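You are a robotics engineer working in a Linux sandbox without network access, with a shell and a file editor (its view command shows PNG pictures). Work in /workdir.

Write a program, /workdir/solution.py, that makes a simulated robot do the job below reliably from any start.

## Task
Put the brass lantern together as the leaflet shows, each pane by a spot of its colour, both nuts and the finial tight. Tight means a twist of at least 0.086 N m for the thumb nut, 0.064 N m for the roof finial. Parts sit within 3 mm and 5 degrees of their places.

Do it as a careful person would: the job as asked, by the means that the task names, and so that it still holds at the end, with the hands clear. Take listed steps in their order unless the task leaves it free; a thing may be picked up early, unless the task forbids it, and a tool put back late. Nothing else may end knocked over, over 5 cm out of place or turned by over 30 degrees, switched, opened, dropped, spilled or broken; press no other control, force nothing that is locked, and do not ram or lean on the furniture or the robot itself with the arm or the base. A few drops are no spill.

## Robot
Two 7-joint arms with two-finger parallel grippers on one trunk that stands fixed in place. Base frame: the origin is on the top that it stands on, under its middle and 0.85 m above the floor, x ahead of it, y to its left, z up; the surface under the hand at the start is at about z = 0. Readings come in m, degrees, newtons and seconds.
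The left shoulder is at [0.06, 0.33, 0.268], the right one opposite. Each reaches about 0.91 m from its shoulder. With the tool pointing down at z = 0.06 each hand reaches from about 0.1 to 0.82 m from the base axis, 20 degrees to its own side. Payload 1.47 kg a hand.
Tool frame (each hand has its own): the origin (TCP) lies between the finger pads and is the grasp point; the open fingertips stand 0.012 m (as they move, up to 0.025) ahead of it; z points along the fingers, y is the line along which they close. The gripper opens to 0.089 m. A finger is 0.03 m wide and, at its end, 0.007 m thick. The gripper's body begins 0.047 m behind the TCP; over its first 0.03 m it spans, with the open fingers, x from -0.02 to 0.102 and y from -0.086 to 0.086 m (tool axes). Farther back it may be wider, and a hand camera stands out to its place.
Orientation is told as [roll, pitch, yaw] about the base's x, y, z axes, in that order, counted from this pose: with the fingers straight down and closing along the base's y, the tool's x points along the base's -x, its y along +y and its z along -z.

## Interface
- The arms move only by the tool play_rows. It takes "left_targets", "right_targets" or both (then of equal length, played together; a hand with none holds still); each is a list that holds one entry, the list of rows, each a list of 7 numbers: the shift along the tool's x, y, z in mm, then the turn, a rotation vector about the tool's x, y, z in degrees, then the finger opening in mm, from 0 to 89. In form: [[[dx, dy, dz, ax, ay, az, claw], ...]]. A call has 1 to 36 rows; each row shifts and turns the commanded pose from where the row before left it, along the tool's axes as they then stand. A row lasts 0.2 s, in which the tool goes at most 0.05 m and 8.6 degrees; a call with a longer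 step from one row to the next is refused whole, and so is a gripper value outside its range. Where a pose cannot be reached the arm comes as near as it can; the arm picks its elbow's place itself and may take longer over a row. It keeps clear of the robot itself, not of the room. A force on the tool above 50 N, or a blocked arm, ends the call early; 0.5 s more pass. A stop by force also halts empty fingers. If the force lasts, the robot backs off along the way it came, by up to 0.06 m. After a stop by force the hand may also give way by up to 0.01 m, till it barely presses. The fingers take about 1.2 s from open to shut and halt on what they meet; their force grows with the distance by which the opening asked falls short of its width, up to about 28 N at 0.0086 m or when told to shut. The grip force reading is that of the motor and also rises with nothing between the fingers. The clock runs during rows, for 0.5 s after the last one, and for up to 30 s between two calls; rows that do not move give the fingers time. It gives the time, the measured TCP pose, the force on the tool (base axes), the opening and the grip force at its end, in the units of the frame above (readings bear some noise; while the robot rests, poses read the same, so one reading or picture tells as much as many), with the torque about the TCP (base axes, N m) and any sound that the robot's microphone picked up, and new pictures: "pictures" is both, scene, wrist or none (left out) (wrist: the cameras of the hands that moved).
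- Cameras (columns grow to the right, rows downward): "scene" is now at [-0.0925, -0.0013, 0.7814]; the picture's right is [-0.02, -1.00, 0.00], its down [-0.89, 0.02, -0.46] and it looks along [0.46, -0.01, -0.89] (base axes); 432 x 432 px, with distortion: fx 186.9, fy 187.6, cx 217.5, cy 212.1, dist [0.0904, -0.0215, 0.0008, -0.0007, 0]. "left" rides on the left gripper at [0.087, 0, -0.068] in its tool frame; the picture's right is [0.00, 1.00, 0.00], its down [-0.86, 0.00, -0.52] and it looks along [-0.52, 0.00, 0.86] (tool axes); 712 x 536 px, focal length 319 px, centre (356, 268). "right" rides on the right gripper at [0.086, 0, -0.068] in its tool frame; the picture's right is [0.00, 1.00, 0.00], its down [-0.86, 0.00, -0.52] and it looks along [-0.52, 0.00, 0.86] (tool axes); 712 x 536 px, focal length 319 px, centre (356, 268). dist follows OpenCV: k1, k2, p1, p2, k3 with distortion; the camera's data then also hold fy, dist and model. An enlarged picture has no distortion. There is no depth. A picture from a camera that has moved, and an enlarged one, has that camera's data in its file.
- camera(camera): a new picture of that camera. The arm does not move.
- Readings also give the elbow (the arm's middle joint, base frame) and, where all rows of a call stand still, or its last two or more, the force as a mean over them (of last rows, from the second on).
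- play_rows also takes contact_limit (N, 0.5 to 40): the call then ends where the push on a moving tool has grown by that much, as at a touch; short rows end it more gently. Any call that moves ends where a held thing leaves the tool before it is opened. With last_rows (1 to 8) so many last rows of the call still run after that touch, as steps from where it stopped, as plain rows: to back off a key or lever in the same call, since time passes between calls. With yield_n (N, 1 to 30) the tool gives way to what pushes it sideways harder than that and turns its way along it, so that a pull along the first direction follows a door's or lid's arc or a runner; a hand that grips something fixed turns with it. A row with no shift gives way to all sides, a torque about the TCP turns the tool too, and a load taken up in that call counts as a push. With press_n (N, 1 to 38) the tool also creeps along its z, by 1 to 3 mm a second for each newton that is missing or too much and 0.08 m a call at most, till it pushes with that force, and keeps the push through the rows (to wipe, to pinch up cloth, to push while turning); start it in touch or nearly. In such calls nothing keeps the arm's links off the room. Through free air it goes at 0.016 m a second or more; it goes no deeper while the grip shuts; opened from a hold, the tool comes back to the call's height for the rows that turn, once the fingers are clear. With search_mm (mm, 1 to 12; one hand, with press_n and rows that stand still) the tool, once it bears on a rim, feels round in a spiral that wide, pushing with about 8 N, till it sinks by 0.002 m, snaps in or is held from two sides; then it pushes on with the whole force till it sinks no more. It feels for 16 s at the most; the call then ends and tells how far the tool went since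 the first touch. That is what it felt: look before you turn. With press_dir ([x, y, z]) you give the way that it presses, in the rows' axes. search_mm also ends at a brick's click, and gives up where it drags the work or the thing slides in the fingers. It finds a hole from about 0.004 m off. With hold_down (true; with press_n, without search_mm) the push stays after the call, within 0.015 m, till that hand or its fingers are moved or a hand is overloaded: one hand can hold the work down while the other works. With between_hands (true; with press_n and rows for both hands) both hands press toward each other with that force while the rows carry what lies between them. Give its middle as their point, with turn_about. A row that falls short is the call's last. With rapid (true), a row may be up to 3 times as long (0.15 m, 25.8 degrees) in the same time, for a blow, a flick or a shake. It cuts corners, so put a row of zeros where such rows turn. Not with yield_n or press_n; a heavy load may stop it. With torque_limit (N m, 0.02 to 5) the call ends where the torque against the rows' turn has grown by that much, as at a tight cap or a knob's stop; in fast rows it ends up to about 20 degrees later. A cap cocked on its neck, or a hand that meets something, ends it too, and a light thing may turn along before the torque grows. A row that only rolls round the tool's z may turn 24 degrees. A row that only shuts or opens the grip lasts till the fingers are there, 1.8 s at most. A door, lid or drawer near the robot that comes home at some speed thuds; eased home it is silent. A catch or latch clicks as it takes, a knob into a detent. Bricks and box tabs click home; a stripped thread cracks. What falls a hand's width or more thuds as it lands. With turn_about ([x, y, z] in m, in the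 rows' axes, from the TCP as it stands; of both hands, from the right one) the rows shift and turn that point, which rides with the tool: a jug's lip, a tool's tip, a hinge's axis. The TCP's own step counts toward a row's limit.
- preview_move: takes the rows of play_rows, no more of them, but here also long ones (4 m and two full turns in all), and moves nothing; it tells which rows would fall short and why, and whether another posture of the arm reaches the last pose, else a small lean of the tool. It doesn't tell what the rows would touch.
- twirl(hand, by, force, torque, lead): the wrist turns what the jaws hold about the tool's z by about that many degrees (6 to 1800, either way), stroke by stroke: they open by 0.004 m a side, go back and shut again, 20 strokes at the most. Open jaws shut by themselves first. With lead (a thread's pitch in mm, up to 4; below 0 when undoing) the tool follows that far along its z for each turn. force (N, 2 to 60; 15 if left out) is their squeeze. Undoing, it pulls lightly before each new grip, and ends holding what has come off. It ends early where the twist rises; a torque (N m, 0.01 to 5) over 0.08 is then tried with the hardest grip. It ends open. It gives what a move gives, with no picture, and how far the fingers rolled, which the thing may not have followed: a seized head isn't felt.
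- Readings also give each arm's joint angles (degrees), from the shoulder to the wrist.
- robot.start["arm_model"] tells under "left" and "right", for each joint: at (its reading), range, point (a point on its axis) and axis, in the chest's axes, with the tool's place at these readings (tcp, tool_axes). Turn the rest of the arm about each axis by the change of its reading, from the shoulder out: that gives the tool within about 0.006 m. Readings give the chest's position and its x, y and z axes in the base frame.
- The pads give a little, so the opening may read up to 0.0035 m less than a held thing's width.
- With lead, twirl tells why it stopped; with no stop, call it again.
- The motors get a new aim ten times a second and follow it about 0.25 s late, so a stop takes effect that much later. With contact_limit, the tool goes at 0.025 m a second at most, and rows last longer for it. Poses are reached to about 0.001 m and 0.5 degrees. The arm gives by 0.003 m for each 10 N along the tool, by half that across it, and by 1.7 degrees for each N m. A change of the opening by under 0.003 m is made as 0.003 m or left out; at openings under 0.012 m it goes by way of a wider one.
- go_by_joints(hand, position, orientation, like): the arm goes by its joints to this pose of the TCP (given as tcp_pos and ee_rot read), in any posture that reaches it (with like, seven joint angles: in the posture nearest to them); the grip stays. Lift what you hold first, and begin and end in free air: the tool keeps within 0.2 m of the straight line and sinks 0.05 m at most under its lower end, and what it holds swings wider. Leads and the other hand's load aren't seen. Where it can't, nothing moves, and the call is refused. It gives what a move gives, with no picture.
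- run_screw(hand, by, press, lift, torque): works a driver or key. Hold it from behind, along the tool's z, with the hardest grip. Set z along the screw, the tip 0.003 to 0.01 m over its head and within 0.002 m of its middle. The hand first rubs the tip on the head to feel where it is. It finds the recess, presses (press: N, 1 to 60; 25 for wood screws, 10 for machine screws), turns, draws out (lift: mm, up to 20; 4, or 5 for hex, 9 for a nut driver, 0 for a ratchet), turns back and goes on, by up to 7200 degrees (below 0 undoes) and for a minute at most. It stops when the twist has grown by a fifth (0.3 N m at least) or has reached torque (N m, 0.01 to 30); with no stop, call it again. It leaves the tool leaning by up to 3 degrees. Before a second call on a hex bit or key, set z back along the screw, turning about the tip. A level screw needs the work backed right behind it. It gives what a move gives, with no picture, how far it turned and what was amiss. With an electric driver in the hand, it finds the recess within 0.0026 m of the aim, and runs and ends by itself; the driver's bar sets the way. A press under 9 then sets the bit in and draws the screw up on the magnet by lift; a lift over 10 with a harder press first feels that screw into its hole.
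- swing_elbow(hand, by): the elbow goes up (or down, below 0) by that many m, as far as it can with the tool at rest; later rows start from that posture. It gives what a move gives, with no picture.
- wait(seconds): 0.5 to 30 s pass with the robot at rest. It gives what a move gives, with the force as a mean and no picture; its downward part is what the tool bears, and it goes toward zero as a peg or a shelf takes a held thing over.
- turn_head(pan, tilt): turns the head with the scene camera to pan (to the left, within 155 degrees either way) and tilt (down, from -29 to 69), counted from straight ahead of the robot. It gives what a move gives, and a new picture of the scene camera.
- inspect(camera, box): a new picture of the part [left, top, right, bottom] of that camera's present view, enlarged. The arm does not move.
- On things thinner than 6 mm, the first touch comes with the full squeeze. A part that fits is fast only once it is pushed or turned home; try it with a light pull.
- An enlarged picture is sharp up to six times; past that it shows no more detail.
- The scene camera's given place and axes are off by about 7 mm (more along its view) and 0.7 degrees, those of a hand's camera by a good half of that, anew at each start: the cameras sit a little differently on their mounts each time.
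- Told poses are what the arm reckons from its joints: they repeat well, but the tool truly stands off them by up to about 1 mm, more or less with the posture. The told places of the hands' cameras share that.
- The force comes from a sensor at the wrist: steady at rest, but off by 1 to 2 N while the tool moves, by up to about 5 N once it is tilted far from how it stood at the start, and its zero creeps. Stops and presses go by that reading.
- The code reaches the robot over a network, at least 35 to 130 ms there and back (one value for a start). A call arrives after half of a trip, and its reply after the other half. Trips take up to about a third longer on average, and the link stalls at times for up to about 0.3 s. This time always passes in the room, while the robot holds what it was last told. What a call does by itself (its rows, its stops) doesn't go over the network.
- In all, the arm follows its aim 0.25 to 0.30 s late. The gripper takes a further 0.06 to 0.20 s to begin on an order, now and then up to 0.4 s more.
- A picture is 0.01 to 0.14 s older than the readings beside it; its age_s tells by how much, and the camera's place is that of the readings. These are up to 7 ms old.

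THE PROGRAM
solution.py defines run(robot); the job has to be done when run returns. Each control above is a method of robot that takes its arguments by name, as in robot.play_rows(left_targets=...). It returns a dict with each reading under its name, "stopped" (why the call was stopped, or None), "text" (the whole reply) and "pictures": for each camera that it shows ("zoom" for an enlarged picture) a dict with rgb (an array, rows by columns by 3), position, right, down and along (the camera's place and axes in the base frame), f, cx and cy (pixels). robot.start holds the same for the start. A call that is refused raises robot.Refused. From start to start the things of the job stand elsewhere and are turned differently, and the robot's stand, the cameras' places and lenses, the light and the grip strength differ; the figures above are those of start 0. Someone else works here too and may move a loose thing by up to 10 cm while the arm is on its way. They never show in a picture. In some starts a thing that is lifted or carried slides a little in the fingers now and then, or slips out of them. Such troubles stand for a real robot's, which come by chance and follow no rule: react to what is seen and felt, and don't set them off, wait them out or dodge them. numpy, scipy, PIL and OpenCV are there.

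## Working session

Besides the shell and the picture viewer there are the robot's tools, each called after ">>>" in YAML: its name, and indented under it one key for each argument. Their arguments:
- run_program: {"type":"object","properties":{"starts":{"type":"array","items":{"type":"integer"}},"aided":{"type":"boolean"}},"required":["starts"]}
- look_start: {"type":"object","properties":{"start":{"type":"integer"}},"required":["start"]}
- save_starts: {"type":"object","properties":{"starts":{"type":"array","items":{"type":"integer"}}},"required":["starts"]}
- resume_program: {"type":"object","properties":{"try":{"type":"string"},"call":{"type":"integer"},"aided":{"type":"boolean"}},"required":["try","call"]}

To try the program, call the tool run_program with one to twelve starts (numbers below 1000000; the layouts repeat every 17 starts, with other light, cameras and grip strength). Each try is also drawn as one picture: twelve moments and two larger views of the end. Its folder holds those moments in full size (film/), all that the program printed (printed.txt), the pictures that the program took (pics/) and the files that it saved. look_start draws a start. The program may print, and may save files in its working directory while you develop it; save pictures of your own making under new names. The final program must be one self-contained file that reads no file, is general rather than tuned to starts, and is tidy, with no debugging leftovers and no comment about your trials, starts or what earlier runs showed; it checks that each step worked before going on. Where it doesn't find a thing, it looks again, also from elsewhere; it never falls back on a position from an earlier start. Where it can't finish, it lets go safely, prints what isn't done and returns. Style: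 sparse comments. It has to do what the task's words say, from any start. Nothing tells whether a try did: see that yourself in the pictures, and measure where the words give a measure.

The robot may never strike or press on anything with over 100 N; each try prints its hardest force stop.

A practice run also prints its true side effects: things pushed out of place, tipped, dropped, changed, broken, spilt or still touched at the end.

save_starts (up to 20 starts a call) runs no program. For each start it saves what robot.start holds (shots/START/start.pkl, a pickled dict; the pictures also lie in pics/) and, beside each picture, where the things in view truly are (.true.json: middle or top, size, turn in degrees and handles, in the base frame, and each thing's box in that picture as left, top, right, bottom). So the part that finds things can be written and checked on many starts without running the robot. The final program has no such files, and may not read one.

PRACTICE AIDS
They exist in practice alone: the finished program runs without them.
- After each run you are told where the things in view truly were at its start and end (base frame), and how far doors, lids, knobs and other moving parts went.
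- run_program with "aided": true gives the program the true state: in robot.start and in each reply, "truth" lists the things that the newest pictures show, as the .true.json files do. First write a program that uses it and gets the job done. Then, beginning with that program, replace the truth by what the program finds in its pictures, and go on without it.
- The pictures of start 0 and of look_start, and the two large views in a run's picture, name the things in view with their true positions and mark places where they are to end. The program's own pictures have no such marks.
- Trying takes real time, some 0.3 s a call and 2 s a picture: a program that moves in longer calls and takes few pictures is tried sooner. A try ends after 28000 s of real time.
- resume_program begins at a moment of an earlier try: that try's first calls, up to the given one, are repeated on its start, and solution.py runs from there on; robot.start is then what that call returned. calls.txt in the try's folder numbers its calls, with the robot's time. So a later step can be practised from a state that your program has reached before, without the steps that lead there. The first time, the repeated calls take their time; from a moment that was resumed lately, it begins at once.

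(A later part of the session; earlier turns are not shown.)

```bash
cd /workdir/dev; cat plan.py
```

```text
from arm import *

# ---------------------------------------------------------------- planning

STANDOFF, LIFT = .045, .02
CLUTTER = .085
RELEASE = 7 * MM
FAR_LIMIT = .125
SLOPES = -50, -30, -15, 0, 10, 15, 20, 30, 35, 45, 55, 70
ROLLS = 0, -12, 12, -24, 24, -35, 35
SLACKS = (6, 0), (3.5, 2)


class Grasp(collections.namedtuple('Grasp', 'pose width cost slack slope roll draw',
                                   defaults=(None, 0, np.zeros(3)))):
    """A tool pose in a part's frame, with `slack` mm beside each open finger.

    One that can stand the part up leans to its top by `slope` degrees. `draw` is the way out from under an overhang.
    """

    @property
    def opening(self):
        return self.width + 2 * self.slack * MM


@functools.cache
def top_grasps(kind):
    if kind is CROWN:
        places = [side(k) @ shift(PANE_CIRCLE) @ spin(a) for k in range(6) for a in (90, -90)]
    elif kind is BASE:
        places = [corner(k) @ spin(a) for k in (0, 3) for a in (90, -90)]
    else:
        places = [spin(a) for a in range(0, 360, 180 if kind.flat else 15)]
    back = shift(z=-fingertip(kind.width - 2 * MM))
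    return [Grasp(P @ frame(turn([0, 1, 0], tilt) @ DOWN, (kind.tip + PAD * np.sin(np.radians(abs(tilt)))) * UP) @ back,
                  kind.width, cost + abs(tilt) / 10 + kind.flat * max(tilt - 10, 0) / 8, slack)
            for P in places for tilt in (0, 10, -10, 16, -16, 25, -25, 33, -33) if abs(tilt) <= kind.tilt
            for slack, cost in ((7, 0), (3.5, 2))]


def deepest(T, pose, pads, board):
    """A grasp pushed on along the fingers as far as the ground allows."""
    corners = apply(pose @ T, pads)
    return T @ shift(z=min(((corners[:, 2] - board.level(corners, MM)).min() - 1.5 * MM) / -(pose @ T)[2, 2], .012))


def side_grasps(kind, pose, board):
    """Grasps across a round part at this pose, which has its x axis as high as can be."""
    grasps, reach = [], fingertip(kind.width)
    line, rolls = np.outer(np.arange(*kind.band, MM), UP), ROLLS if abs(pose[2, 2]) < .98 else range(0, 360, 30)
    for slope, roll, (slack, extra) in itertools.product(SLOPES, rolls, SLACKS):
        R = turn(UP, roll) @ turn([0, 1, 0], -90 - slope)
        if (pose[:3, :3] @ R)[2, 2] > -.72:
            continue
        pads = np.vstack([hand_shape(round(kind.width / MM + 2 * gap), 2).points for gap in (0, slack)])
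        lean, options = turn([0, 1, 0], -lean_for(kind, slope)) @ turn(UP, -roll), []
        for along in np.arange(-.01, kind.height + .02, MM):
            T = deepest(frame(R, (0, 0, along)) @ shift(z=-reach), pose, pads, board)
            x, _, z = apply(inv(T), line).T
            touched = line[(np.abs(x) < PAD - MM) & (z < reach - 1.5 * MM), 2]
            if len(touched) > 5:
                stands = (apply(T, pads) @ lean[2]).min() > (kind.shape.points @ lean[2]).min() + 2.5 * MM
                stands = stands and slope + kind.lean > 30
                options.append((not stands, abs(touched.mean() - kind.band.mean()) / .01 + 8 / len(touched), along, T))
        extra += 6 * abs(pose[2, :3] @ R[:, 1])
        for lies, cost, _, T in [min(options), options[0], options[-1]] if options else []:
            grasps += [Grasp(T @ spin(flip), kind.width, cost + extra, slack,
                             None if lies or flip and slope < 50 else slope, roll) for flip in (0, 180)]
    return grasps


def rough_grasps(kind, pose, board):
    """Grasps of a lying part aslant or from end to end, which serve to bring it to a roomier place."""
    grasps, girth = [], kind.shape.points[np.abs(kind.shape.points[:, 0]) < 2 * MM]
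    for skew in range(15, 180, 15) if kind is not CANDLE else ():
        level = turn([0, 1, 0], -90) @ turn(UP, skew)
        span = girth @ level[:, 1]
        ends = np.array([girth[np.abs(span - end) < .1 * MM].mean(0) for end in (span.min(), span.max())])
        width = np.ptp(span)
        slant = angle(unit(ends[1] - ends[0]), level[:, 1])
        if slant >= 30:
            continue
        for tilt, aside, (slack, extra) in itertools.product(range(-40, 41, 10), (0, -8, 8, -12, 12), SLACKS):
            pads = np.vstack([hand_shape(round(width / MM + 2 * gap), 2).points for gap in (0, slack)])
            T = frame(level @ turn([0, 1, 0], tilt), ends.mean(0)) @ shift(aside * MM, 0, -fingertip(width))
            T = deepest(T, pose, pads, board)
            x, _, z = apply(inv(T), ends).T
            if np.abs(x).max() < PAD - 2 * MM and z.max() < fingertip(width) - 3 * MM:
                cost = 2 + extra + (abs(tilt) / 2 + abs(aside) + slant) / 10
                grasps += [Grasp(T @ spin(flip), width, cost, slack) for flip in (0, 180)]
    return grasps


def pane_turns(kind):
    """The four ways in which a pane fills the same place."""
    return [flip @ spin(a) for flip in (np.eye(4), upended(kind)) for a in (0, 180)]


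def edge_grasps(kind, slopes, heights, depths):
    """Grasps of a pane by its long edges, with a pad's corner at these heights and depths behind its face (mm)."""
    width, options = 2 * PANE_HALF, itertools.product(slopes, heights, depths, (0, 180), SLACKS)
    return [Grasp(spin(90) @ shift(kind.width / 2 - depth * MM, 0, height * MM) @ frame(turn([0, 1, 0], -90 - slope))
                  @ shift(-PAD, 0, -fingertip(width)) @ spin(flip), width, 5 / depth + height / 30 - 2 + extra, slack)
            for slope, height, depth, flip, (slack, extra) in options]


def face_grasps(kind, slopes, height):
    """Grasps of a pane by its faces, from over one long edge at this height (mm)."""
    return [Grasp(shift(PANE_HALF - .011, 0, height * MM) @ frame(turn([0, 1, 0], -90 - slope))
                  @ shift(z=.01 - fingertip(kind.width)) @ spin(flip), kind.width, extra, slack)
            for slope, flip, (slack, extra) in itertools.product(slopes, (0, 180), SLACKS)]


@functools.cache
def pane_grasps(kind):
    """Grasps of a fallen pane."""
    grasps = edge_grasps(kind, range(0, 91, 15), (58, 84), (2.4, 3.1, 7, 11))
    grasps += face_grasps(kind, range(0, 76, 15), 82) + face_grasps(kind, (0, 15, 30), 55)
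    return [g._replace(pose=S @ g.pose) for g in grasps for S in pane_turns(kind)]


def lean_for(kind, slope):
    """Tilt at which a part held from the side is set down, so that the hand stays clear of the ground."""
    return np.clip(35 - slope, 0, kind.lean)


def clearance(T, width, points):
    """Least gap between the points and the hand on its way along its z axis to T."""
    p = apply(inv(T), points)
    p = p[(np.abs(p[:, :2]) < .19).all(1) & (p[:, 2] < .1)]
    p[:, 1] = np.abs(p[:, 1])
    low, high = hand_blocks(width).transpose(1, 0, 2)
    low[:, 2], high[0, 2] = -1, high[0, 2] - 4 * MM
    p, low, high = (a.astype(np.float32).T for a in (p, low, high))
    gaps = np.maximum(low[..., None] - p[:, None], p[:, None] - high[..., None]).clip(0)
    return np.sqrt((gaps ** 2).sum(0).min(initial=1))


Choice = collections.namedtuple('Choice', 'cost arm grasp index goal')


class Planner:
    """Finds an arm, a grasp and a goal for one part, clear of the obstacle points."""

    def __init__(self, arms, board, obstacles, shunned, hang=0.):
        self.arms, self.board, self.obstacles, self.shunned = arms, board, obstacles, shunned
        self.height = obstacles[:, 2].max() + .055 + max(hang, .035)
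        self.tree = cKDTree(obstacles)
        self.feet = np.vstack([np.linspace(arm.shoulder * [1, 1, 0], arm.shoulder, 14) for arm in arms])
        self.known = {}

    def beyond(self, points):
        """How far points reach past the board's far edge and past its ends, where the counter is crowded."""
        x, y, _ = apply(inv(self.board.pose), points).T
        return x - self.board.half[0], np.abs(y) - self.board.half[1]

    def trespass(self, points, margin):
        """Cost of having points near or past the board's far edge, below the tops of the things there."""
        return max((self.beyond(points)[0] - np.interp(points[:, 2], [.2, .26], [0, .09])).max() + margin, 0) / .012

    def hand_cost(self, T, width, opening):
        key = (T[:3] + 1e-6).round(4).tobytes(), opening
            corners = np.vstack([apply(T, hand_shape(round(w / MM)).points) for w in (width, opening)])
            cost, (far, aside) = np.inf, self.beyond(corners)
            if (corners[:, 2] - self.board.level(corners, 0)).min() > .5 * MM and far.max() < FAR_LIMIT:
                close = self.obstacles[self.tree.query_ball_point(apply(T, [.02, 0, -.06]), .17)]
                gap = min(clearance(T, opening, close), clearance(T, opening, self.feet) - .06)
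                if gap > 1.5 * MM:
                    cost = (4 * max(1 - gap / .015, 0) ** 2 + max(3.5 * MM - gap, 0) / (.3 * MM)
                            + max(self.trespass(corners - back * T[:3, 2], .01) for back in (0, STANDOFF))
                            + np.minimum(aside - .08, CLUTTER - corners[:, 2]).clip(0).max() / .01)
            self.known[key] = cost

    def room(self, arm, T, joints):
        links = arm.links(joints)
        far, aside = self.beyond(links)
        gaps = [links[:, 2] - np.interp(aside, [0, .05], [BOARD_TOP, CLUTTER]), self.tree.query(links)[0],
                np.interp(links[:, 2], [.17, .27], [.065, FAR_LIMIT]) - far]
        return min(min(map(np.min, gaps)) - LINK, arm.room(T, joints))

    def reach(self, arm, T):
        """Cost of having this arm at T, and the step by which it rises from there."""
        key = (T[:3] + 1e-6).round(4).tobytes(), arm
            self.known[key], back = (np.inf, None), T @ shift(z=-STANDOFF)
            low = arm.solve(T)
            if low is not None and self.room(arm, T, low) > 0 and (middle := arm.solve(back, low)) is not None:
                postures = [(T, low), (back, middle)]
                postures += [arm.way_up(P, joints, self.height, 0) for P, joints in postures]
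                if all(postures) and (gap := min(self.room(arm, *posture) for posture in postures)) > 0:
                    cost = (3 * max(1 - gap / .03, 0) + ((arm.distance(T) - .38) / .2) ** 2
                            + self.trespass(arm.links(middle)[8:], LINK) + strain(low)
                            + sum(7 for other, P in self.shunned if other is arm and near(P, T, .02, 20)))
                    self.known[key] = cost, (postures[2][0] - T)[:3, 3]

    def goal(self, arm, grasp, goals, limit=np.inf):
        """Cost and index of the cheapest of the (cost, pose of the part) goals."""
        choice = None
        for index, (cost, pose) in enumerate(goals):
            T = pose @ grasp.pose
            if cost < limit:
                cost += self.hand_cost(T, grasp.width, grasp.width + RELEASE)
            if cost < limit:
                cost += self.reach(arm, T)[0]
            if cost < limit:
                limit, choice = cost, index
        return limit, choice

    def taking(self, arm, part, grasp):
        """Cost of reaching a part and of getting it out, and the grasp with the way out."""
        T, cloud = part.pose @ grasp.pose, part.cloud[::4] + LIFT * UP
        cost, along = self.reach(arm, T)[0], unit(part.pose[:3, 2] * [1, 1, 0])
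        if part.seat is not None:
            return cost, grasp

        def gap(start, step):
            return min(self.tree.query(cloud + start + step * share, distance_upper_bound=.01)[0].min()
                       for share in np.linspace(.07, 1, 12))

        fallen = part.kind.flat and not racked(part.kind, part.pose)
        for length in (0, .04, -.04, .07, -.07) if fallen and cost < np.inf else (0,):
            draw = along * length
            more, step = self.reach(arm, shift(*draw) @ T)
            if more < np.inf and gap(draw, step) > 4 * MM and (not length or gap(0, draw) > 1.5 * MM):
                squeeze = self.hand_cost(shift(*draw + LIFT * UP) @ T, grasp.width, grasp.width) if length else 0
                if squeeze < np.inf:
                    return max(cost, more) + squeeze + abs(length) / .02, grasp._replace(draw=draw)
        return np.inf, grasp

    def pick(self, part, grasps, goals, busy, least=np.inf):
        """The cheapest choice of an arm, a grasp and one of goals(grasp) that costs less than `least`, or None."""
        order, choice = itertools.count(), None
        picks = [(grasp.cost + self.hand_cost(part.pose @ grasp.pose, grasp.width, grasp.opening)
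                  + .5 * (arm is not busy), next(order), arm, grasp, False) for grasp in grasps for arm in self.arms]
        heapq.heapify(picks)
        while picks and picks[0][0] + 1.5 < least:
            cost, _, arm, grasp, reached = heapq.heappop(picks)
            if not reached:
                more, grasp = self.taking(arm, part, grasp)
                heapq.heappush(picks, (cost + more, next(order), arm, grasp, True))
                continue
            rest, index = self.goal(arm, grasp, goals(grasp), least - cost)
            if index is not None:
                least = cost + rest
                choice = Choice(least, arm, grasp, index, goals(grasp)[index][1])
        return choice

    def drag(self, part):
        """The arm, the pose of the shut fingers on a pane that lies flat and the step that takes it into the open."""
        middle, cloud, steps = apply(part.pose, part.kind.middle), part.cloud, []
        beside = cKDTree(self.obstacles[self.obstacles[:, 2] > cloud[:, 2].min() + MM, :2])
        for direction, length in itertools.product(range(0, 360, 15), (.02, .04, .06, .08)):
            step = bearing(direction) * length
            gaps = [beside.query((cloud + step * share)[:, :2])[0].min() for share in np.linspace(0, 1, 9)]
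            if (min(gaps) > min(gaps[0], 5 * MM) - MM and gaps[-1] > gaps[0] + 5 * MM
                    and self.board.level(middle + step, -.02) == self.board.level(middle)):
                steps.append((length / .04 + 10 * max(1 - gaps[-1] / .03, 0), shift(*step)))
        options = [(np.inf, None)]
        for arm, yaw, pitch in itertools.product(self.arms, range(0, 360, 30), (0, 15, -15, 30, -30)):
            T = frame(tool_axes(yaw, pitch), middle + part.kind.width / 2 * UP)
            press = Grasp(T @ shift(PAD * np.sign(T[2, 0].round(3)), 0, -fingertip(0)), 0, 0, 0)
            cost = abs(pitch) / 15 + self.goal(arm, press, [(0, np.eye(4))])[0]
            more, index = self.goal(arm, press, steps, options[-1][0] - cost) if cost < options[-1][0] else (0, None)
            if index is not None:
                options.append((cost + more, (arm, press.pose, steps[index][1])))
        return options[-1][1]

    def access(self, T, width):
        """Cost of taking a part with the hand at T."""
        return self.hand_cost(T, width, width + .012) + min(self.reach(arm, T)[0] for arm in self.arms)

    def spots(self, origin, reserved, room=.035, count=14):
        """Free places on the board as (cost, point), the roomy and near ones first."""
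        x, y = (np.arange(.03 - half, half - .029, .01) for half in self.board.half)
        points = apply(self.board.pose, [(a, b, BOARD_TOP) for a in x for b in y])
        taken = np.vstack([self.obstacles[self.obstacles[:, 2] > BOARD_TOP + MM], *reserved])
        free = cKDTree(taken[:, :2]).query(points[:, :2])[0]
        cost = np.linalg.norm(points - origin, axis=1) / .3 + 3 * np.maximum(1 - (free - room) / .04, 0)
        cost += np.where(free > room, 0, np.inf) + np.maximum(.05 - self.board.inside(points), 0) / .02
        found = []
        while len(found) < count and cost.min() < np.inf:
            found.append((cost.min(), points[cost.argmin()]))
            cost[np.linalg.norm(points - found[-1][1], axis=1) < .03] = np.inf
        return found
```

```bash
cd /workdir/dev; cat find.py; cat t_nut3.py; cat t_130.py; cat dbg.py
```

```text
from parts import *

# ---------------------------------------------------------------- finding things

CELL = 1.5 * MM
AREA = np.array([[.03, -.66], [.57, .66]])
GRID = np.stack(np.meshgrid(*(np.arange(a, b, CELL) for a, b in AREA.T), indexing='ij'), -1)


def white_of(view):
    """Log colour of the grey counter, which makes up much of an overview."""
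    tones = np.log(view.rgb[::3, ::3].reshape(-1, 3) + 4.)
    tones = tones[(tones[:, 1] > np.log(70)) & (tones.max(1) < np.log(245))]
    warmth = tones[:, 0] - tones[:, 2]
    grey = tones[np.abs(warmth - np.percentile(warmth, 25)) < .06]
    return np.median(grey - grey[:, 1:2], axis=0)


def paints(view, white):
    """Masks of the kit's materials, by colour ratios that shadows leave alone."""
    rgb = cv2.GaussianBlur(view.rgb.astype(np.float32), (0, 0), 1.)
    r, g, b = (np.log(rgb + 4) - white.astype(np.float32)).transpose(2, 0, 1)
    gold, warmth = g - b - .8 * (r - g), r - b
    masks = dict(brass=(gold > .4) & (r > g) & (r - g < .75), red=(r - g > .4) & (gold < 0),
                 green=(g - r > .06) & (g - b > .12), blue=(b - g > .12) & (b - r > .1),
                 wood=(gold > .08) & (gold < .4) & (warmth > .4))
    for colour in COLOURS:
        masks[colour] &= rgb.min(2) < 150
    wax = (warmth < .42) & (gold > .05) & (gold < .25) & (rgb[..., 1] > 50)
    masks['wax'] = cv2.morphologyEx(wax.astype(np.uint8), cv2.MORPH_OPEN, np.ones((5, 5), np.uint8)) > 0
    masks['ground'] = masks['wood'] | (np.abs(warmth) < .12) & (np.abs(gold) < .05) & (rgb[..., 1] < 200)
    return masks


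def silhouette(canvas, shape, T, to_pixels):
    for points, faces in shape.solids:
        if faces:
            hull = cv2.convexHull((to_pixels(apply(T, points)) * 8).clip(-1e5, 1e5).round().astype(np.int32))
            cv2.fillConvexPoly(canvas, hull, 1, shift=3)
    return canvas


def from_above(view, image, z):
    """The image as it falls on the level z, with rows along x and columns along y."""
    at = view.project(np.dstack([GRID[::8, ::8], np.full(GRID[::8, ::8].shape[:2], z)]))
    rows, columns = np.nonzero(((at > -200) & (at < view.size + 200)).all(2))
    if len(rows) < 20:
        return np.zeros(GRID.shape[:2], np.float32)
    H = cv2.findHomography(np.c_[columns, rows] * 8., at[rows, columns])[0]
    return cv2.warpPerspective(image.astype(np.float32), H, GRID.shape[1::-1],
                               flags=cv2.INTER_LINEAR | cv2.WARP_INVERSE_MAP)


class Board:
    """The wooden board; its frame has x across it and y along it."""

    def __init__(self, views):
        wood = np.max([from_above(view, view.masks['wood'], BOARD_TOP) for view in views], axis=0) > .5
        wood = cv2.morphologyEx(wood.astype(np.uint8), cv2.MORPH_OPEN, np.ones((7, 7), np.uint8))
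        labels = cv2.connectedComponents(cv2.dilate(wood, np.ones((15, 15), np.uint8)))[1] * wood
        cells = GRID[labels == np.bincount(labels[labels > 0], minlength=1).argmax()]
        corners = cv2.boxPoints(cv2.minAreaRect(cells.astype(np.float32)))
        across = min(corners[1] - corners[0], corners[2] - corners[1], key=np.linalg.norm)
        R = turn(UP, heading(across * np.sign(across[0])))
        low, high = np.percentile(cells @ R[:2, :2], [.3, 99.7], axis=0)
        self.half = (high - low) / 2 + MM
        self.pose = frame(R, R @ np.r_[(low + high) / 2, 0])

    def inside(self, points):
        """How far points lie within the board's rim (below 0: beyond it)."""
        return (self.half - np.abs(apply(inv(self.pose), points)[..., :2])).min(-1)

    def level(self, points, margin=-3 * MM):
        return np.where(self.inside(points) > -margin, BOARD_TOP, 0.)

    def rest(self, kind, R, xy):
        """Pose of a part that rests in orientation R with its middle over xy."""
        T = frame(R, np.r_[xy, 0] - R @ kind.middle)
        points = apply(T, kind.shape.cloud)
        return shift(z=(self.level(points) - points[:, 2]).max()) @ T


def evidence(view, paint, known):
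    """Per pixel: 1 where unexplained paint shows, -1 on bare ground, 0 where neither can be told."""
    covered = np.zeros(view.rgb.shape[:2], np.uint8)
    for shape, T in (*view.blockers, *known):
        silhouette(covered, shape, T, view.project)
    covered = cv2.dilate(covered, np.ones((7, 7), np.uint8)) > 0
    return np.where(covered, 0, np.where(view.masks[paint], 1., -1. * view.masks['ground'])).astype(np.float32)


def agreement(kind, T, views, images):
    """How well a part's silhouettes match the paint in the views' evidence, from 0 to 1."""
    painted, told = 0, 30
    for view, image in zip(views, images):
        if view.shows(apply(T, kind.middle)):
            body = silhouette(np.zeros(image.shape, np.uint8), kind.shape, T, view.project)
            inside, around = image[body > 0], image[halo(body, 1.5 * MM / view.pixel_size(T[:3, 3])) > 0]
            painted += (inside > 0).sum()
            told += (inside != 0).sum() + .2 * (inside == 0).sum() + (around > 0).sum()
    return painted / told


def halo(body, gap):
    inner, outer = (cv2.dilate(body, np.ones((2 * int(k * gap) + 1,) * 2, np.uint8)) for k in (1.3, 4.5))
    return outer - inner


def candidates(kind, views, images, board, orientations, zone, seeds):
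    """For each blob of paint within the zone, the poses whose silhouettes best cover it, one for each slope."""
    top = .02 if kind.large else np.median([np.ptp(kind.shape.points @ R[2]) for R in orientations])
    z = BOARD_TOP + top / 2
    layers = [from_above(view, image, z + dz * top) for dz in ((0, -.4, .4) if top > .04 else (0,))
              for view, image in zip(views, images)]
    paint = sum(m.clip(0) for m in layers) / np.maximum(sum(np.abs(m) for m in layers), 1)
    size = int(kind.radius / CELL)
    heat = zone * (cv2.blur(paint, (2 * size,) * 2) - cv2.blur(paint, (3 * size + 12,) * 2))
    reach = 8 + int(max(kind.radius, kind.height / 2 * (top < .04)) / CELL / 2)
    span = int(1.15 * np.linalg.norm(kind.shape.points - kind.middle, axis=1).max() / CELL) + 18
    maps = [np.pad(m, span + reach) for m in layers[:len(views)]]
    found = []
    while len(found) < seeds and heat.max() > (.01 if kind.flat else .03):
        i, j = np.unravel_index(heat.argmax(), heat.shape)
        cv2.circle(heat, (int(j), int(i)), size + 8, 0, -1)
        windows = [m[i:i + 2 * (span + reach) + 1, j:j + 2 * (span + reach) + 1] for m in maps]
        windows = [(view, w) for view, w in zip(views, windows) if (w[span:-span, span:-span] > 0).any()]
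        here = []
        for R in orientations:
            T = board.rest(kind, R, GRID[i, j])
            gain, area = np.zeros((2 * reach + 1,) * 2, np.float32), 1
            for view, window in windows:
                def to_cells(points):
                    ground = view.eye + (points - view.eye) * (z - view.eye[2]) / (points[:, 2:] - view.eye[2])
                    return ((ground[:, :2] - GRID[i, j]) / CELL + span)[:, ::-1]
                body = silhouette(np.zeros((2 * span + 1,) * 2, np.float32), kind.shape, T, to_cells)
                template = np.dstack([body, -halo(body, 1)])
                x, y, w, h = cv2.boundingRect(template.any(2).astype(np.uint8))
                part = window[y:y + h + 2 * reach, x:x + w + 2 * reach]
                gain += cv2.matchTemplate(np.dstack([part, part.clip(0)]), template[y:y + h, x:x + w], cv2.TM_CCORR)
                area += body.sum()
            step = np.array(np.unravel_index(gain.argmax(), gain.shape)) - reach
            here.append((gain.max() / np.sqrt(area * max(len(windows), 1)), R, GRID[i, j] + step * CELL))
        here.sort(key=lambda h: -h[0])
        tops = {tuple(abs(R[2]).round(1)): (gain, R, xy) for gain, R, xy in here[::-1] if gain > .6 * here[0][0] > 0}
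        found.append([board.rest(kind, R, xy) for _, R, xy in sorted(tops.values(), key=lambda h: -h[0])])
    return [guesses for guesses in found if guesses]


def sixth(kind, T, views, others=()):
    """The base and the roof look alike every 60 degrees, but for the long rods and their holes."""
    marks = ROD_TIPS if kind is BASE else ROOF_HOLES
    return max((T @ spin(a) for a in (0, 60, -60)),
               key=lambda P: fit(marks, P, views, spread(.7, .3), 1.5 * MM, others).merit)


def racked(kind, T):
    return kind.flat and abs(T[2, 2]) > .99


def refine(kind, guesses, views, others, level, restarts=0):
    """The best fit of a loose part that may lie or lean in any way."""
    views = [view for view in views if view.shows(apply(guesses[0], kind.middle), 0)]
    others = [(shape, T) for shape, T in others if np.linalg.norm((T - guesses[0])[:2, 3]) < .13]

    def fits(T, restarts):
        tilt = 1.5 if abs(T[2, 2]) > .998 and not kind.large else 15
        prior, pivot, around = spread(8, (tilt, tilt, tilt if kind.symmetry else .5)), shift(*kind.middle), others
        if racked(kind, T):
            prior, pivot, around = spread((8, 8, .01), (2, .01, 5)), np.eye(4), [*others, (RACK, T)]
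        points = apply(T, kind.shape.points)
        low = (points[:, 2] - level(points)).min() < 4 * MM
        grounded = not kind.symmetry or kind.flat and low and not racked(kind, T)
        steps = np.random.default_rng(0).normal(size=(restarts, 6)) * np.minimum(prior, spread(1.8, 2.5))
        return [fit(kind.shape, start, views, prior, 6 * MM, around, pivot, level if grounded else None,
                    500 if kind.large else 250) for start in (T, *(T @ pivot @ twist(s) @ inv(pivot) for s in steps))]

    found = best(f for T in guesses for f in fits(T, restarts))
    if kind in (CUP, CANDLE, NUT):
        found = best([found, *fits(found.pose @ shift(z=kind.band[1]) @ frame(DOWN), restarts // 2)])
    return found._replace(pose=sixth(kind, found.pose, views, others)) if kind is ROOF else found


def fill_paint(kind, T, views, images):
    """The pose near T at which a part's silhouettes best match the paint, whatever it rests on."""
    def moved(x):
        return T @ shift(*kind.middle) @ twist(x * spread(10, 15)) @ shift(*-kind.middle)
    options = dict(initial_simplex=np.vstack([np.zeros(6), np.eye(6)]), maxfev=200)
    return moved(minimize(lambda x: -agreement(kind, moved(x), views, images), np.zeros(6), method='Nelder-Mead',
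                          options=options).x)


def top_shown(kind, T, view):
    """The share of an upright pane's top edge along which its colour shows."""
    points = apply(T, [[(x * MM, y * MM, kind.height) for y in range(-3, 4)] for x in range(-18, 19, 3)])
    x, y = view.project(points).round().astype(int).clip(0, view.size - 1).T
    return view.masks[kind.paint][y, x].any(0).mean()


def pane_marks(kind, T, view):
    """Where the ends of a pane's coloured top and the foot of its edging show, as (point, seen) pairs in its frame."""
    colour = np.where(view.rgb.min(2) > 200, .5, view.masks[kind.paint] - 1. * view.masks['brass']).astype(np.float32)
    out, steps, marks = np.array([np.sign(apply(inv(T), view.eye)[0]), 0, 0]), np.arange(-80, 81), []
    for point, way in ((22 * out + 90.3 * UP, out), (93 * UP - 20.8 * out, -out), (22 * out + 2.7 * UP, -3 * UP)):
        line = (point + np.outer(steps * .2, way)) * MM
        at = view.project(apply(T, line + np.array([[[0, y * MM, 0]] for y in (-.6, 0, .6)]))).astype(np.float32)
        if way[2]:
            clear = np.tanh(view.strength(at, unit(at[:, -1:] - at[:, :1])).mean(0) / 2.5)
        else:
            profile = cv2.remap(colour, at[..., 0], at[..., 1], cv2.INTER_LINEAR, borderMode=cv2.BORDER_REPLICATE)
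            clear = np.convolve(np.pad(profile.mean(0), 8, 'edge'), np.sign(np.arange(-8, 9)) / 8, 'valid')
        clear = clear - np.abs(steps) / 400
        if clear.max() > .42:
            marks.append((point * MM, line[clear.argmax()]))
    return marks


def fit_marks(kind, T, view, prior):
    """Correct a pane seen edge-on within its own plane; None where its marks are missing or don't agree."""
    eye, top, rows, results = apply(inv(T), view.eye), shift(z=kind.height), [], []
    for point, seen in pane_marks(kind, T, view):
        normal = unit(np.cross(seen - eye, [0, 1, 0]))
        rows.append(np.r_[normal, np.cross(point - top[:3, 3], normal), normal @ (seen - point)] / (.4 * MM))
    for used in (used for count in (2, 3) for used in itertools.combinations(rows, count)):
        system = np.vstack([np.c_[np.diag(1 / prior), np.zeros(6)], *used])
        step, misfit, *_ = np.linalg.lstsq(system[:, :6], system[:, 6], rcond=None)
        results.append((misfit.sum() + 16 * (3 - len(used)), step))
    misfit, step = min(results, key=lambda r: r[0], default=(np.inf, None))
    log('marks', [row[6] * .4 for row in rows], misfit)
    return T @ top @ twist(step) @ inv(top) if misfit < 26 else None


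def find(wanted, views, board, known, zone):
    """(kind, pose) pairs for as many of the wanted kinds as can be told, beside the known (shape, pose) pairs."""
    wanted, known, found = list(wanted), list(known), []
    passes = [([kind], 1, 3, .25) for kind in wanted if kind.large]
    for kinds, depth, spare, least in passes + [(SMALL, 1, 3, .4)] * (len(wanted) > 8) + [(SMALL, 2, 9, .25)]:
        fits = []
        for kind in (kind for kind in kinds if kind in wanted):
            images = [evidence(view, kind.paint, known) for view in views]
            for guesses in (guesses for orientations in kind.orientations[:depth] for guesses in
                            candidates(kind, views, images, board, orientations, zone, wanted.count(kind) + spare)):
                if kind.flat and not racked(kind, guesses[0]):
                    guesses = sorted((fill_paint(kind, T, views, images) for T in guesses),
                                     key=lambda T: -agreement(kind, T, views, images))
                if agreement(kind, guesses[0], views, images) > .3:
                    T, share, _ = refine(kind, guesses, views, known, board.level)
                    fits.append((share * agreement(kind, T, views, images), share, kind, T))
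        for _, share, kind, T in sorted(fits, key=lambda f: -f[0]):
            if kind in wanted:
                match = agreement(kind, T, views, [evidence(view, kind.paint, known) for view in views])
                find.log.append((kind.name, apply(T, kind.middle), share, match))
                if match > .45 and share * match > least:
                    if racked(kind, T):
                        T = refine(kind, [T], views, known, board.level, 10).pose
                    wanted.remove(kind)
                    known.append((kind.shape, T))
                    found.append((kind, T))
    return found
find.log=[]
from dbg import *
from job import *
R='/workdir/runs/055_start105/'
board=pickle.load(open(R+'state0550.pkl','rb'))['job']['board']
for ns in ([69],[70,69],[71,69,70],[85],[86,85],[87,85,86],[88],[91],[94],[96,94,95],[99]):
    vs=[load_views(R+'o%03d.pkl'%n)[0] for n in ns]; D=pickle.load(open(R+'o%03d.pkl'%ns[0],'rb')); T=D['T']
    B=min((p for k,p,s in D['before'] if k=='nut' and p is not None),key=lambda p:np.linalg.norm((p-T)[:3,3]))
    t=time.time()
    f0=refine(NUT,[B],vs,[],board.level,5)
    g=[board.rest(NUT,R_,apply(B,NUT.shape.cloud).mean(0)[:2]) for R_ in (np.eye(3),*rests([0],30))]
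    P,s,_=best([f0,refine(NUT,g,vs,[],board.level)])
    print(ns,round(f0.share,2),apply(P,NUT.middle)*1e3,round(angle(P[:3,2],UP),1),round(heading(P[:3,2]),1),round(s,2),round(time.time()-t,1))
import sys; sys.argv=sys.argv[:1]
from t_plan import *
import glob
R='/workdir/runs/057_start130/'
first=load(Fake(),sorted(glob.glob(R+'state*.pkl'))[0]); fx=first.find_fixtures()
for n in (437,747):
    job=load(Fake(),R+'state%04d.pkl'%n); job.fixtures=fx; part=job.unfinished()[0]; part.moves=0; OUT.clear(); t=time.process_time()
    for _ in range(5):
        if part.seat is None: job.advance(part)
    print(n,'%.0fs'%(time.process_time()-t),' '.join(OUT))
"""dev harness: logging, overlays, state saving for resume"""
import os; os.environ['OMP_NUM_THREADS']='1'
import sys,time,pickle,builtins,traceback
import numpy as np, cv2
cv2.setNumThreads(1)
np.set_printoptions(precision=4,suppress=True,linewidth=200)
ST=dict(n=0,calls=0,t=0)
def fmt(a):
    if isinstance(a,(float,np.floating)): return '%.4g'%a
    if isinstance(a,np.ndarray): return '['+' '.join('%.4f'%x if np.abs(a).max()<1 and len(a)<4 else '%.1f'%x for x in a.ravel())+']'
    if isinstance(a,list): return '['+' '.join(fmt(x) for x in a)+']'
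    return str(a)
def note(*a):
    with open('log.txt','a') as f: print(*a,file=f)
def pack(v): return dict(rgb=cv2.imencode('.png',v.rgb)[1],told=v.told,pose=v.pose,f=v.f,centre=v.centre,white=v.white,hand=v.hand)
def log(*a,show=None,views=None):
    tag=''
    if a==('SAVE',): return save(JOB[0])
    if views: return pickle.dump(dict(views=[pack(v) for v in views]),open('views%04d.pkl'%ST['calls'],'wb'))
    if show:
        from vis import apply
        view,shape,T=show; im=(255*(view.rgb/255.)**.8).astype(np.uint8); p,_=view.outline(shape,T,500)
        for x,y in view.project(apply(T,p)): cv2.circle(im,(int(round(x)),int(round(y))),0 if len(p)>300 else 1,(0,255,255),-1)
        pickle.dump(dict(views=[pack(view)],T=T,what=a[:2],before=ST.get('before')),open('o%03d.pkl'%(ST['n']+1),'wb'))
        ST['n']+=1; tag='#%d'%ST['n']; cv2.imwrite('o%03d.jpg'%ST['n'],im[...,::-1],[1,88])
    note('%d/%.0f'%(ST['calls'],ST['t']),*map(fmt,a),tag)
builtins.log=log
class Proxy:
    def __init__(s,r): s._r=r; s.start=r.start; s.Refused=r.Refused
    def __getattr__(s,n):
        f=getattr(s._r,n)
        def g(**k):
            ST['calls']+=1; r=f(**k); ST['t']=r.get('t',ST['t'])
            if r.get('stopped') and n!='twirl' and 'changed by as much as was asked' not in r['stopped']: log('  stop',n,r['stopped'][:150].replace('the force on the tool changed by as much as was asked; the commanded pose now lies on the row','TOUCH|').split('|')[0])
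            if n=='play_rows' and r.get('stopped') and (h:='left' if 'left_targets' in k else 'right'): ST['last']=(r[h+'_tcp_pos'],r[h+'_ft_force'],r[h+'_moment'],r[h+'_joint angles'])
            for key in r:
                if 'sound' in key or 'heard' in key: log('  sound',r[key])
            return r
        return g
import job as J
J.print=lambda *a:(print(ST["calls"],a[0][:110]),note(ST["calls"],*a,ST.get("last") if "met some" in a[0] or "way" in a[0] else "")) if len(a)==1 and isinstance(a[0],str) else print(*a)
_view=J.Arm.view
def view(self,box):
    v=_view(self,box); v.white=self.white; v.hand=(round(self.width*1000),self.pose); return v
J.Arm.view=view
def load_views(f):
    out=[]
    D=pickle.load(open(f,'rb'))
    for d in D['views'] if isinstance(D,dict) else D:
        if d['rgb'].ndim<3: d['rgb']=cv2.imdecode(d['rgb'],1)
        T=d['told']; v=J.View(dict(rgb=d['rgb'],right=T[:3,0],down=T[:3,1],along=T[:3,2],position=T[:3,3],f=d['f'],cx=d['centre'][0]+.5,cy=d['centre'][1]+.5),blockers=[(J.hand_shape(d['hand'][0],6),d['hand'][1])])
        v.pose=d['pose']; v.masks=J.paints(v,d["white"]); v.white=d["white"]; v.hand=d["hand"]; out.append(v)
    return out
_zoom=J.Arm.zoom
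def zoom(self,*a):
    ST['before']=[(p.kind.name,p.pose,p.seat) for p in JOB[0].parts]; return _zoom(self,*a)
J.Arm.zoom=zoom
JOB=[None]; _init=J.Job.__init__
def init(self,r): _init(self,r); JOB[0]=self
J.Job.__init__=init
KINDS=[J.BASE,J.ROOF,J.CROWN,*J.SMALL]
def save(job):
    d=dict(ST=dict(ST),start=job.arms[0].robot.start,job={k:v for k,v in job.__dict__.items() if k not in('arms','parts','base','busy','shunned','load','lookouts','intent')},busy=job.arms.index(job.busy) if job.busy else None,
      parts=[{k:v for k,v in p.__dict__.items() if k not in('kind','probes')} for p in job.parts],arms=[{k:v for k,v in a.__dict__.items() if k!='robot'} for a in job.arms])
    pickle.dump(d,open('state%04d.pkl'%ST['calls'],'wb')); note('S%d'%ST['calls'])
def load(robot,f):
    d=pickle.load(open(f,'rb')); ST.update(d['ST']); now=robot.start; robot.start=d['start']; job=J.Job(robot); job.__dict__.update(d["job"])
    for p,x in zip(job.parts,d['parts']):
        p.__dict__.update(x)
        if p.pose is None and p.last_seen is None: p.last_seen=x.get('rack') if x.get('rack') is None else x['rack'][:3,3]
    if 'rack' not in x:
        import glob
        first=d if 'states/' in f else pickle.load(open(sorted(glob.glob(os.path.dirname(f)+'/state*.pkl'))[0],'rb'))
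        for p,x in zip(job.parts,first['parts']):
            if x['pose'] is not None and J.racked(p.kind,x['pose']): p.rack=x['pose']
    for a,x in zip(job.arms,d['arms']): a.__dict__.update(x)
    job.busy=None if d['busy'] is None else job.arms[d['busy']]
    return job

CHAOS={}
J.PATIENCE=10
_pick=J.Job.pick
def pick(self,arm,part,grasp,views=()):
    load=_pick(self,arm,part,grasp,views); todo=CHAOS.get(part.kind.name.split()[-1])
    if todo and (h:=todo.pop(0)):
        h,dx,dy=(*np.atleast_1d(h),0,0)[:3]
        arm.line(J.shift(z=h-J.LIFT)@arm.aim); arm.line(J.shift(dx,dy,0)@arm.aim); log('CHAOS drop',part.kind.name,h)
        arm.claw=grasp.width+.012; arm.play([np.zeros(6)]*4); arm.claw=0; arm.play([np.zeros(6)]*2)
    return load
J.Job.pick=pick
def start_no(): return int(os.getcwd().split('start')[-1])
```

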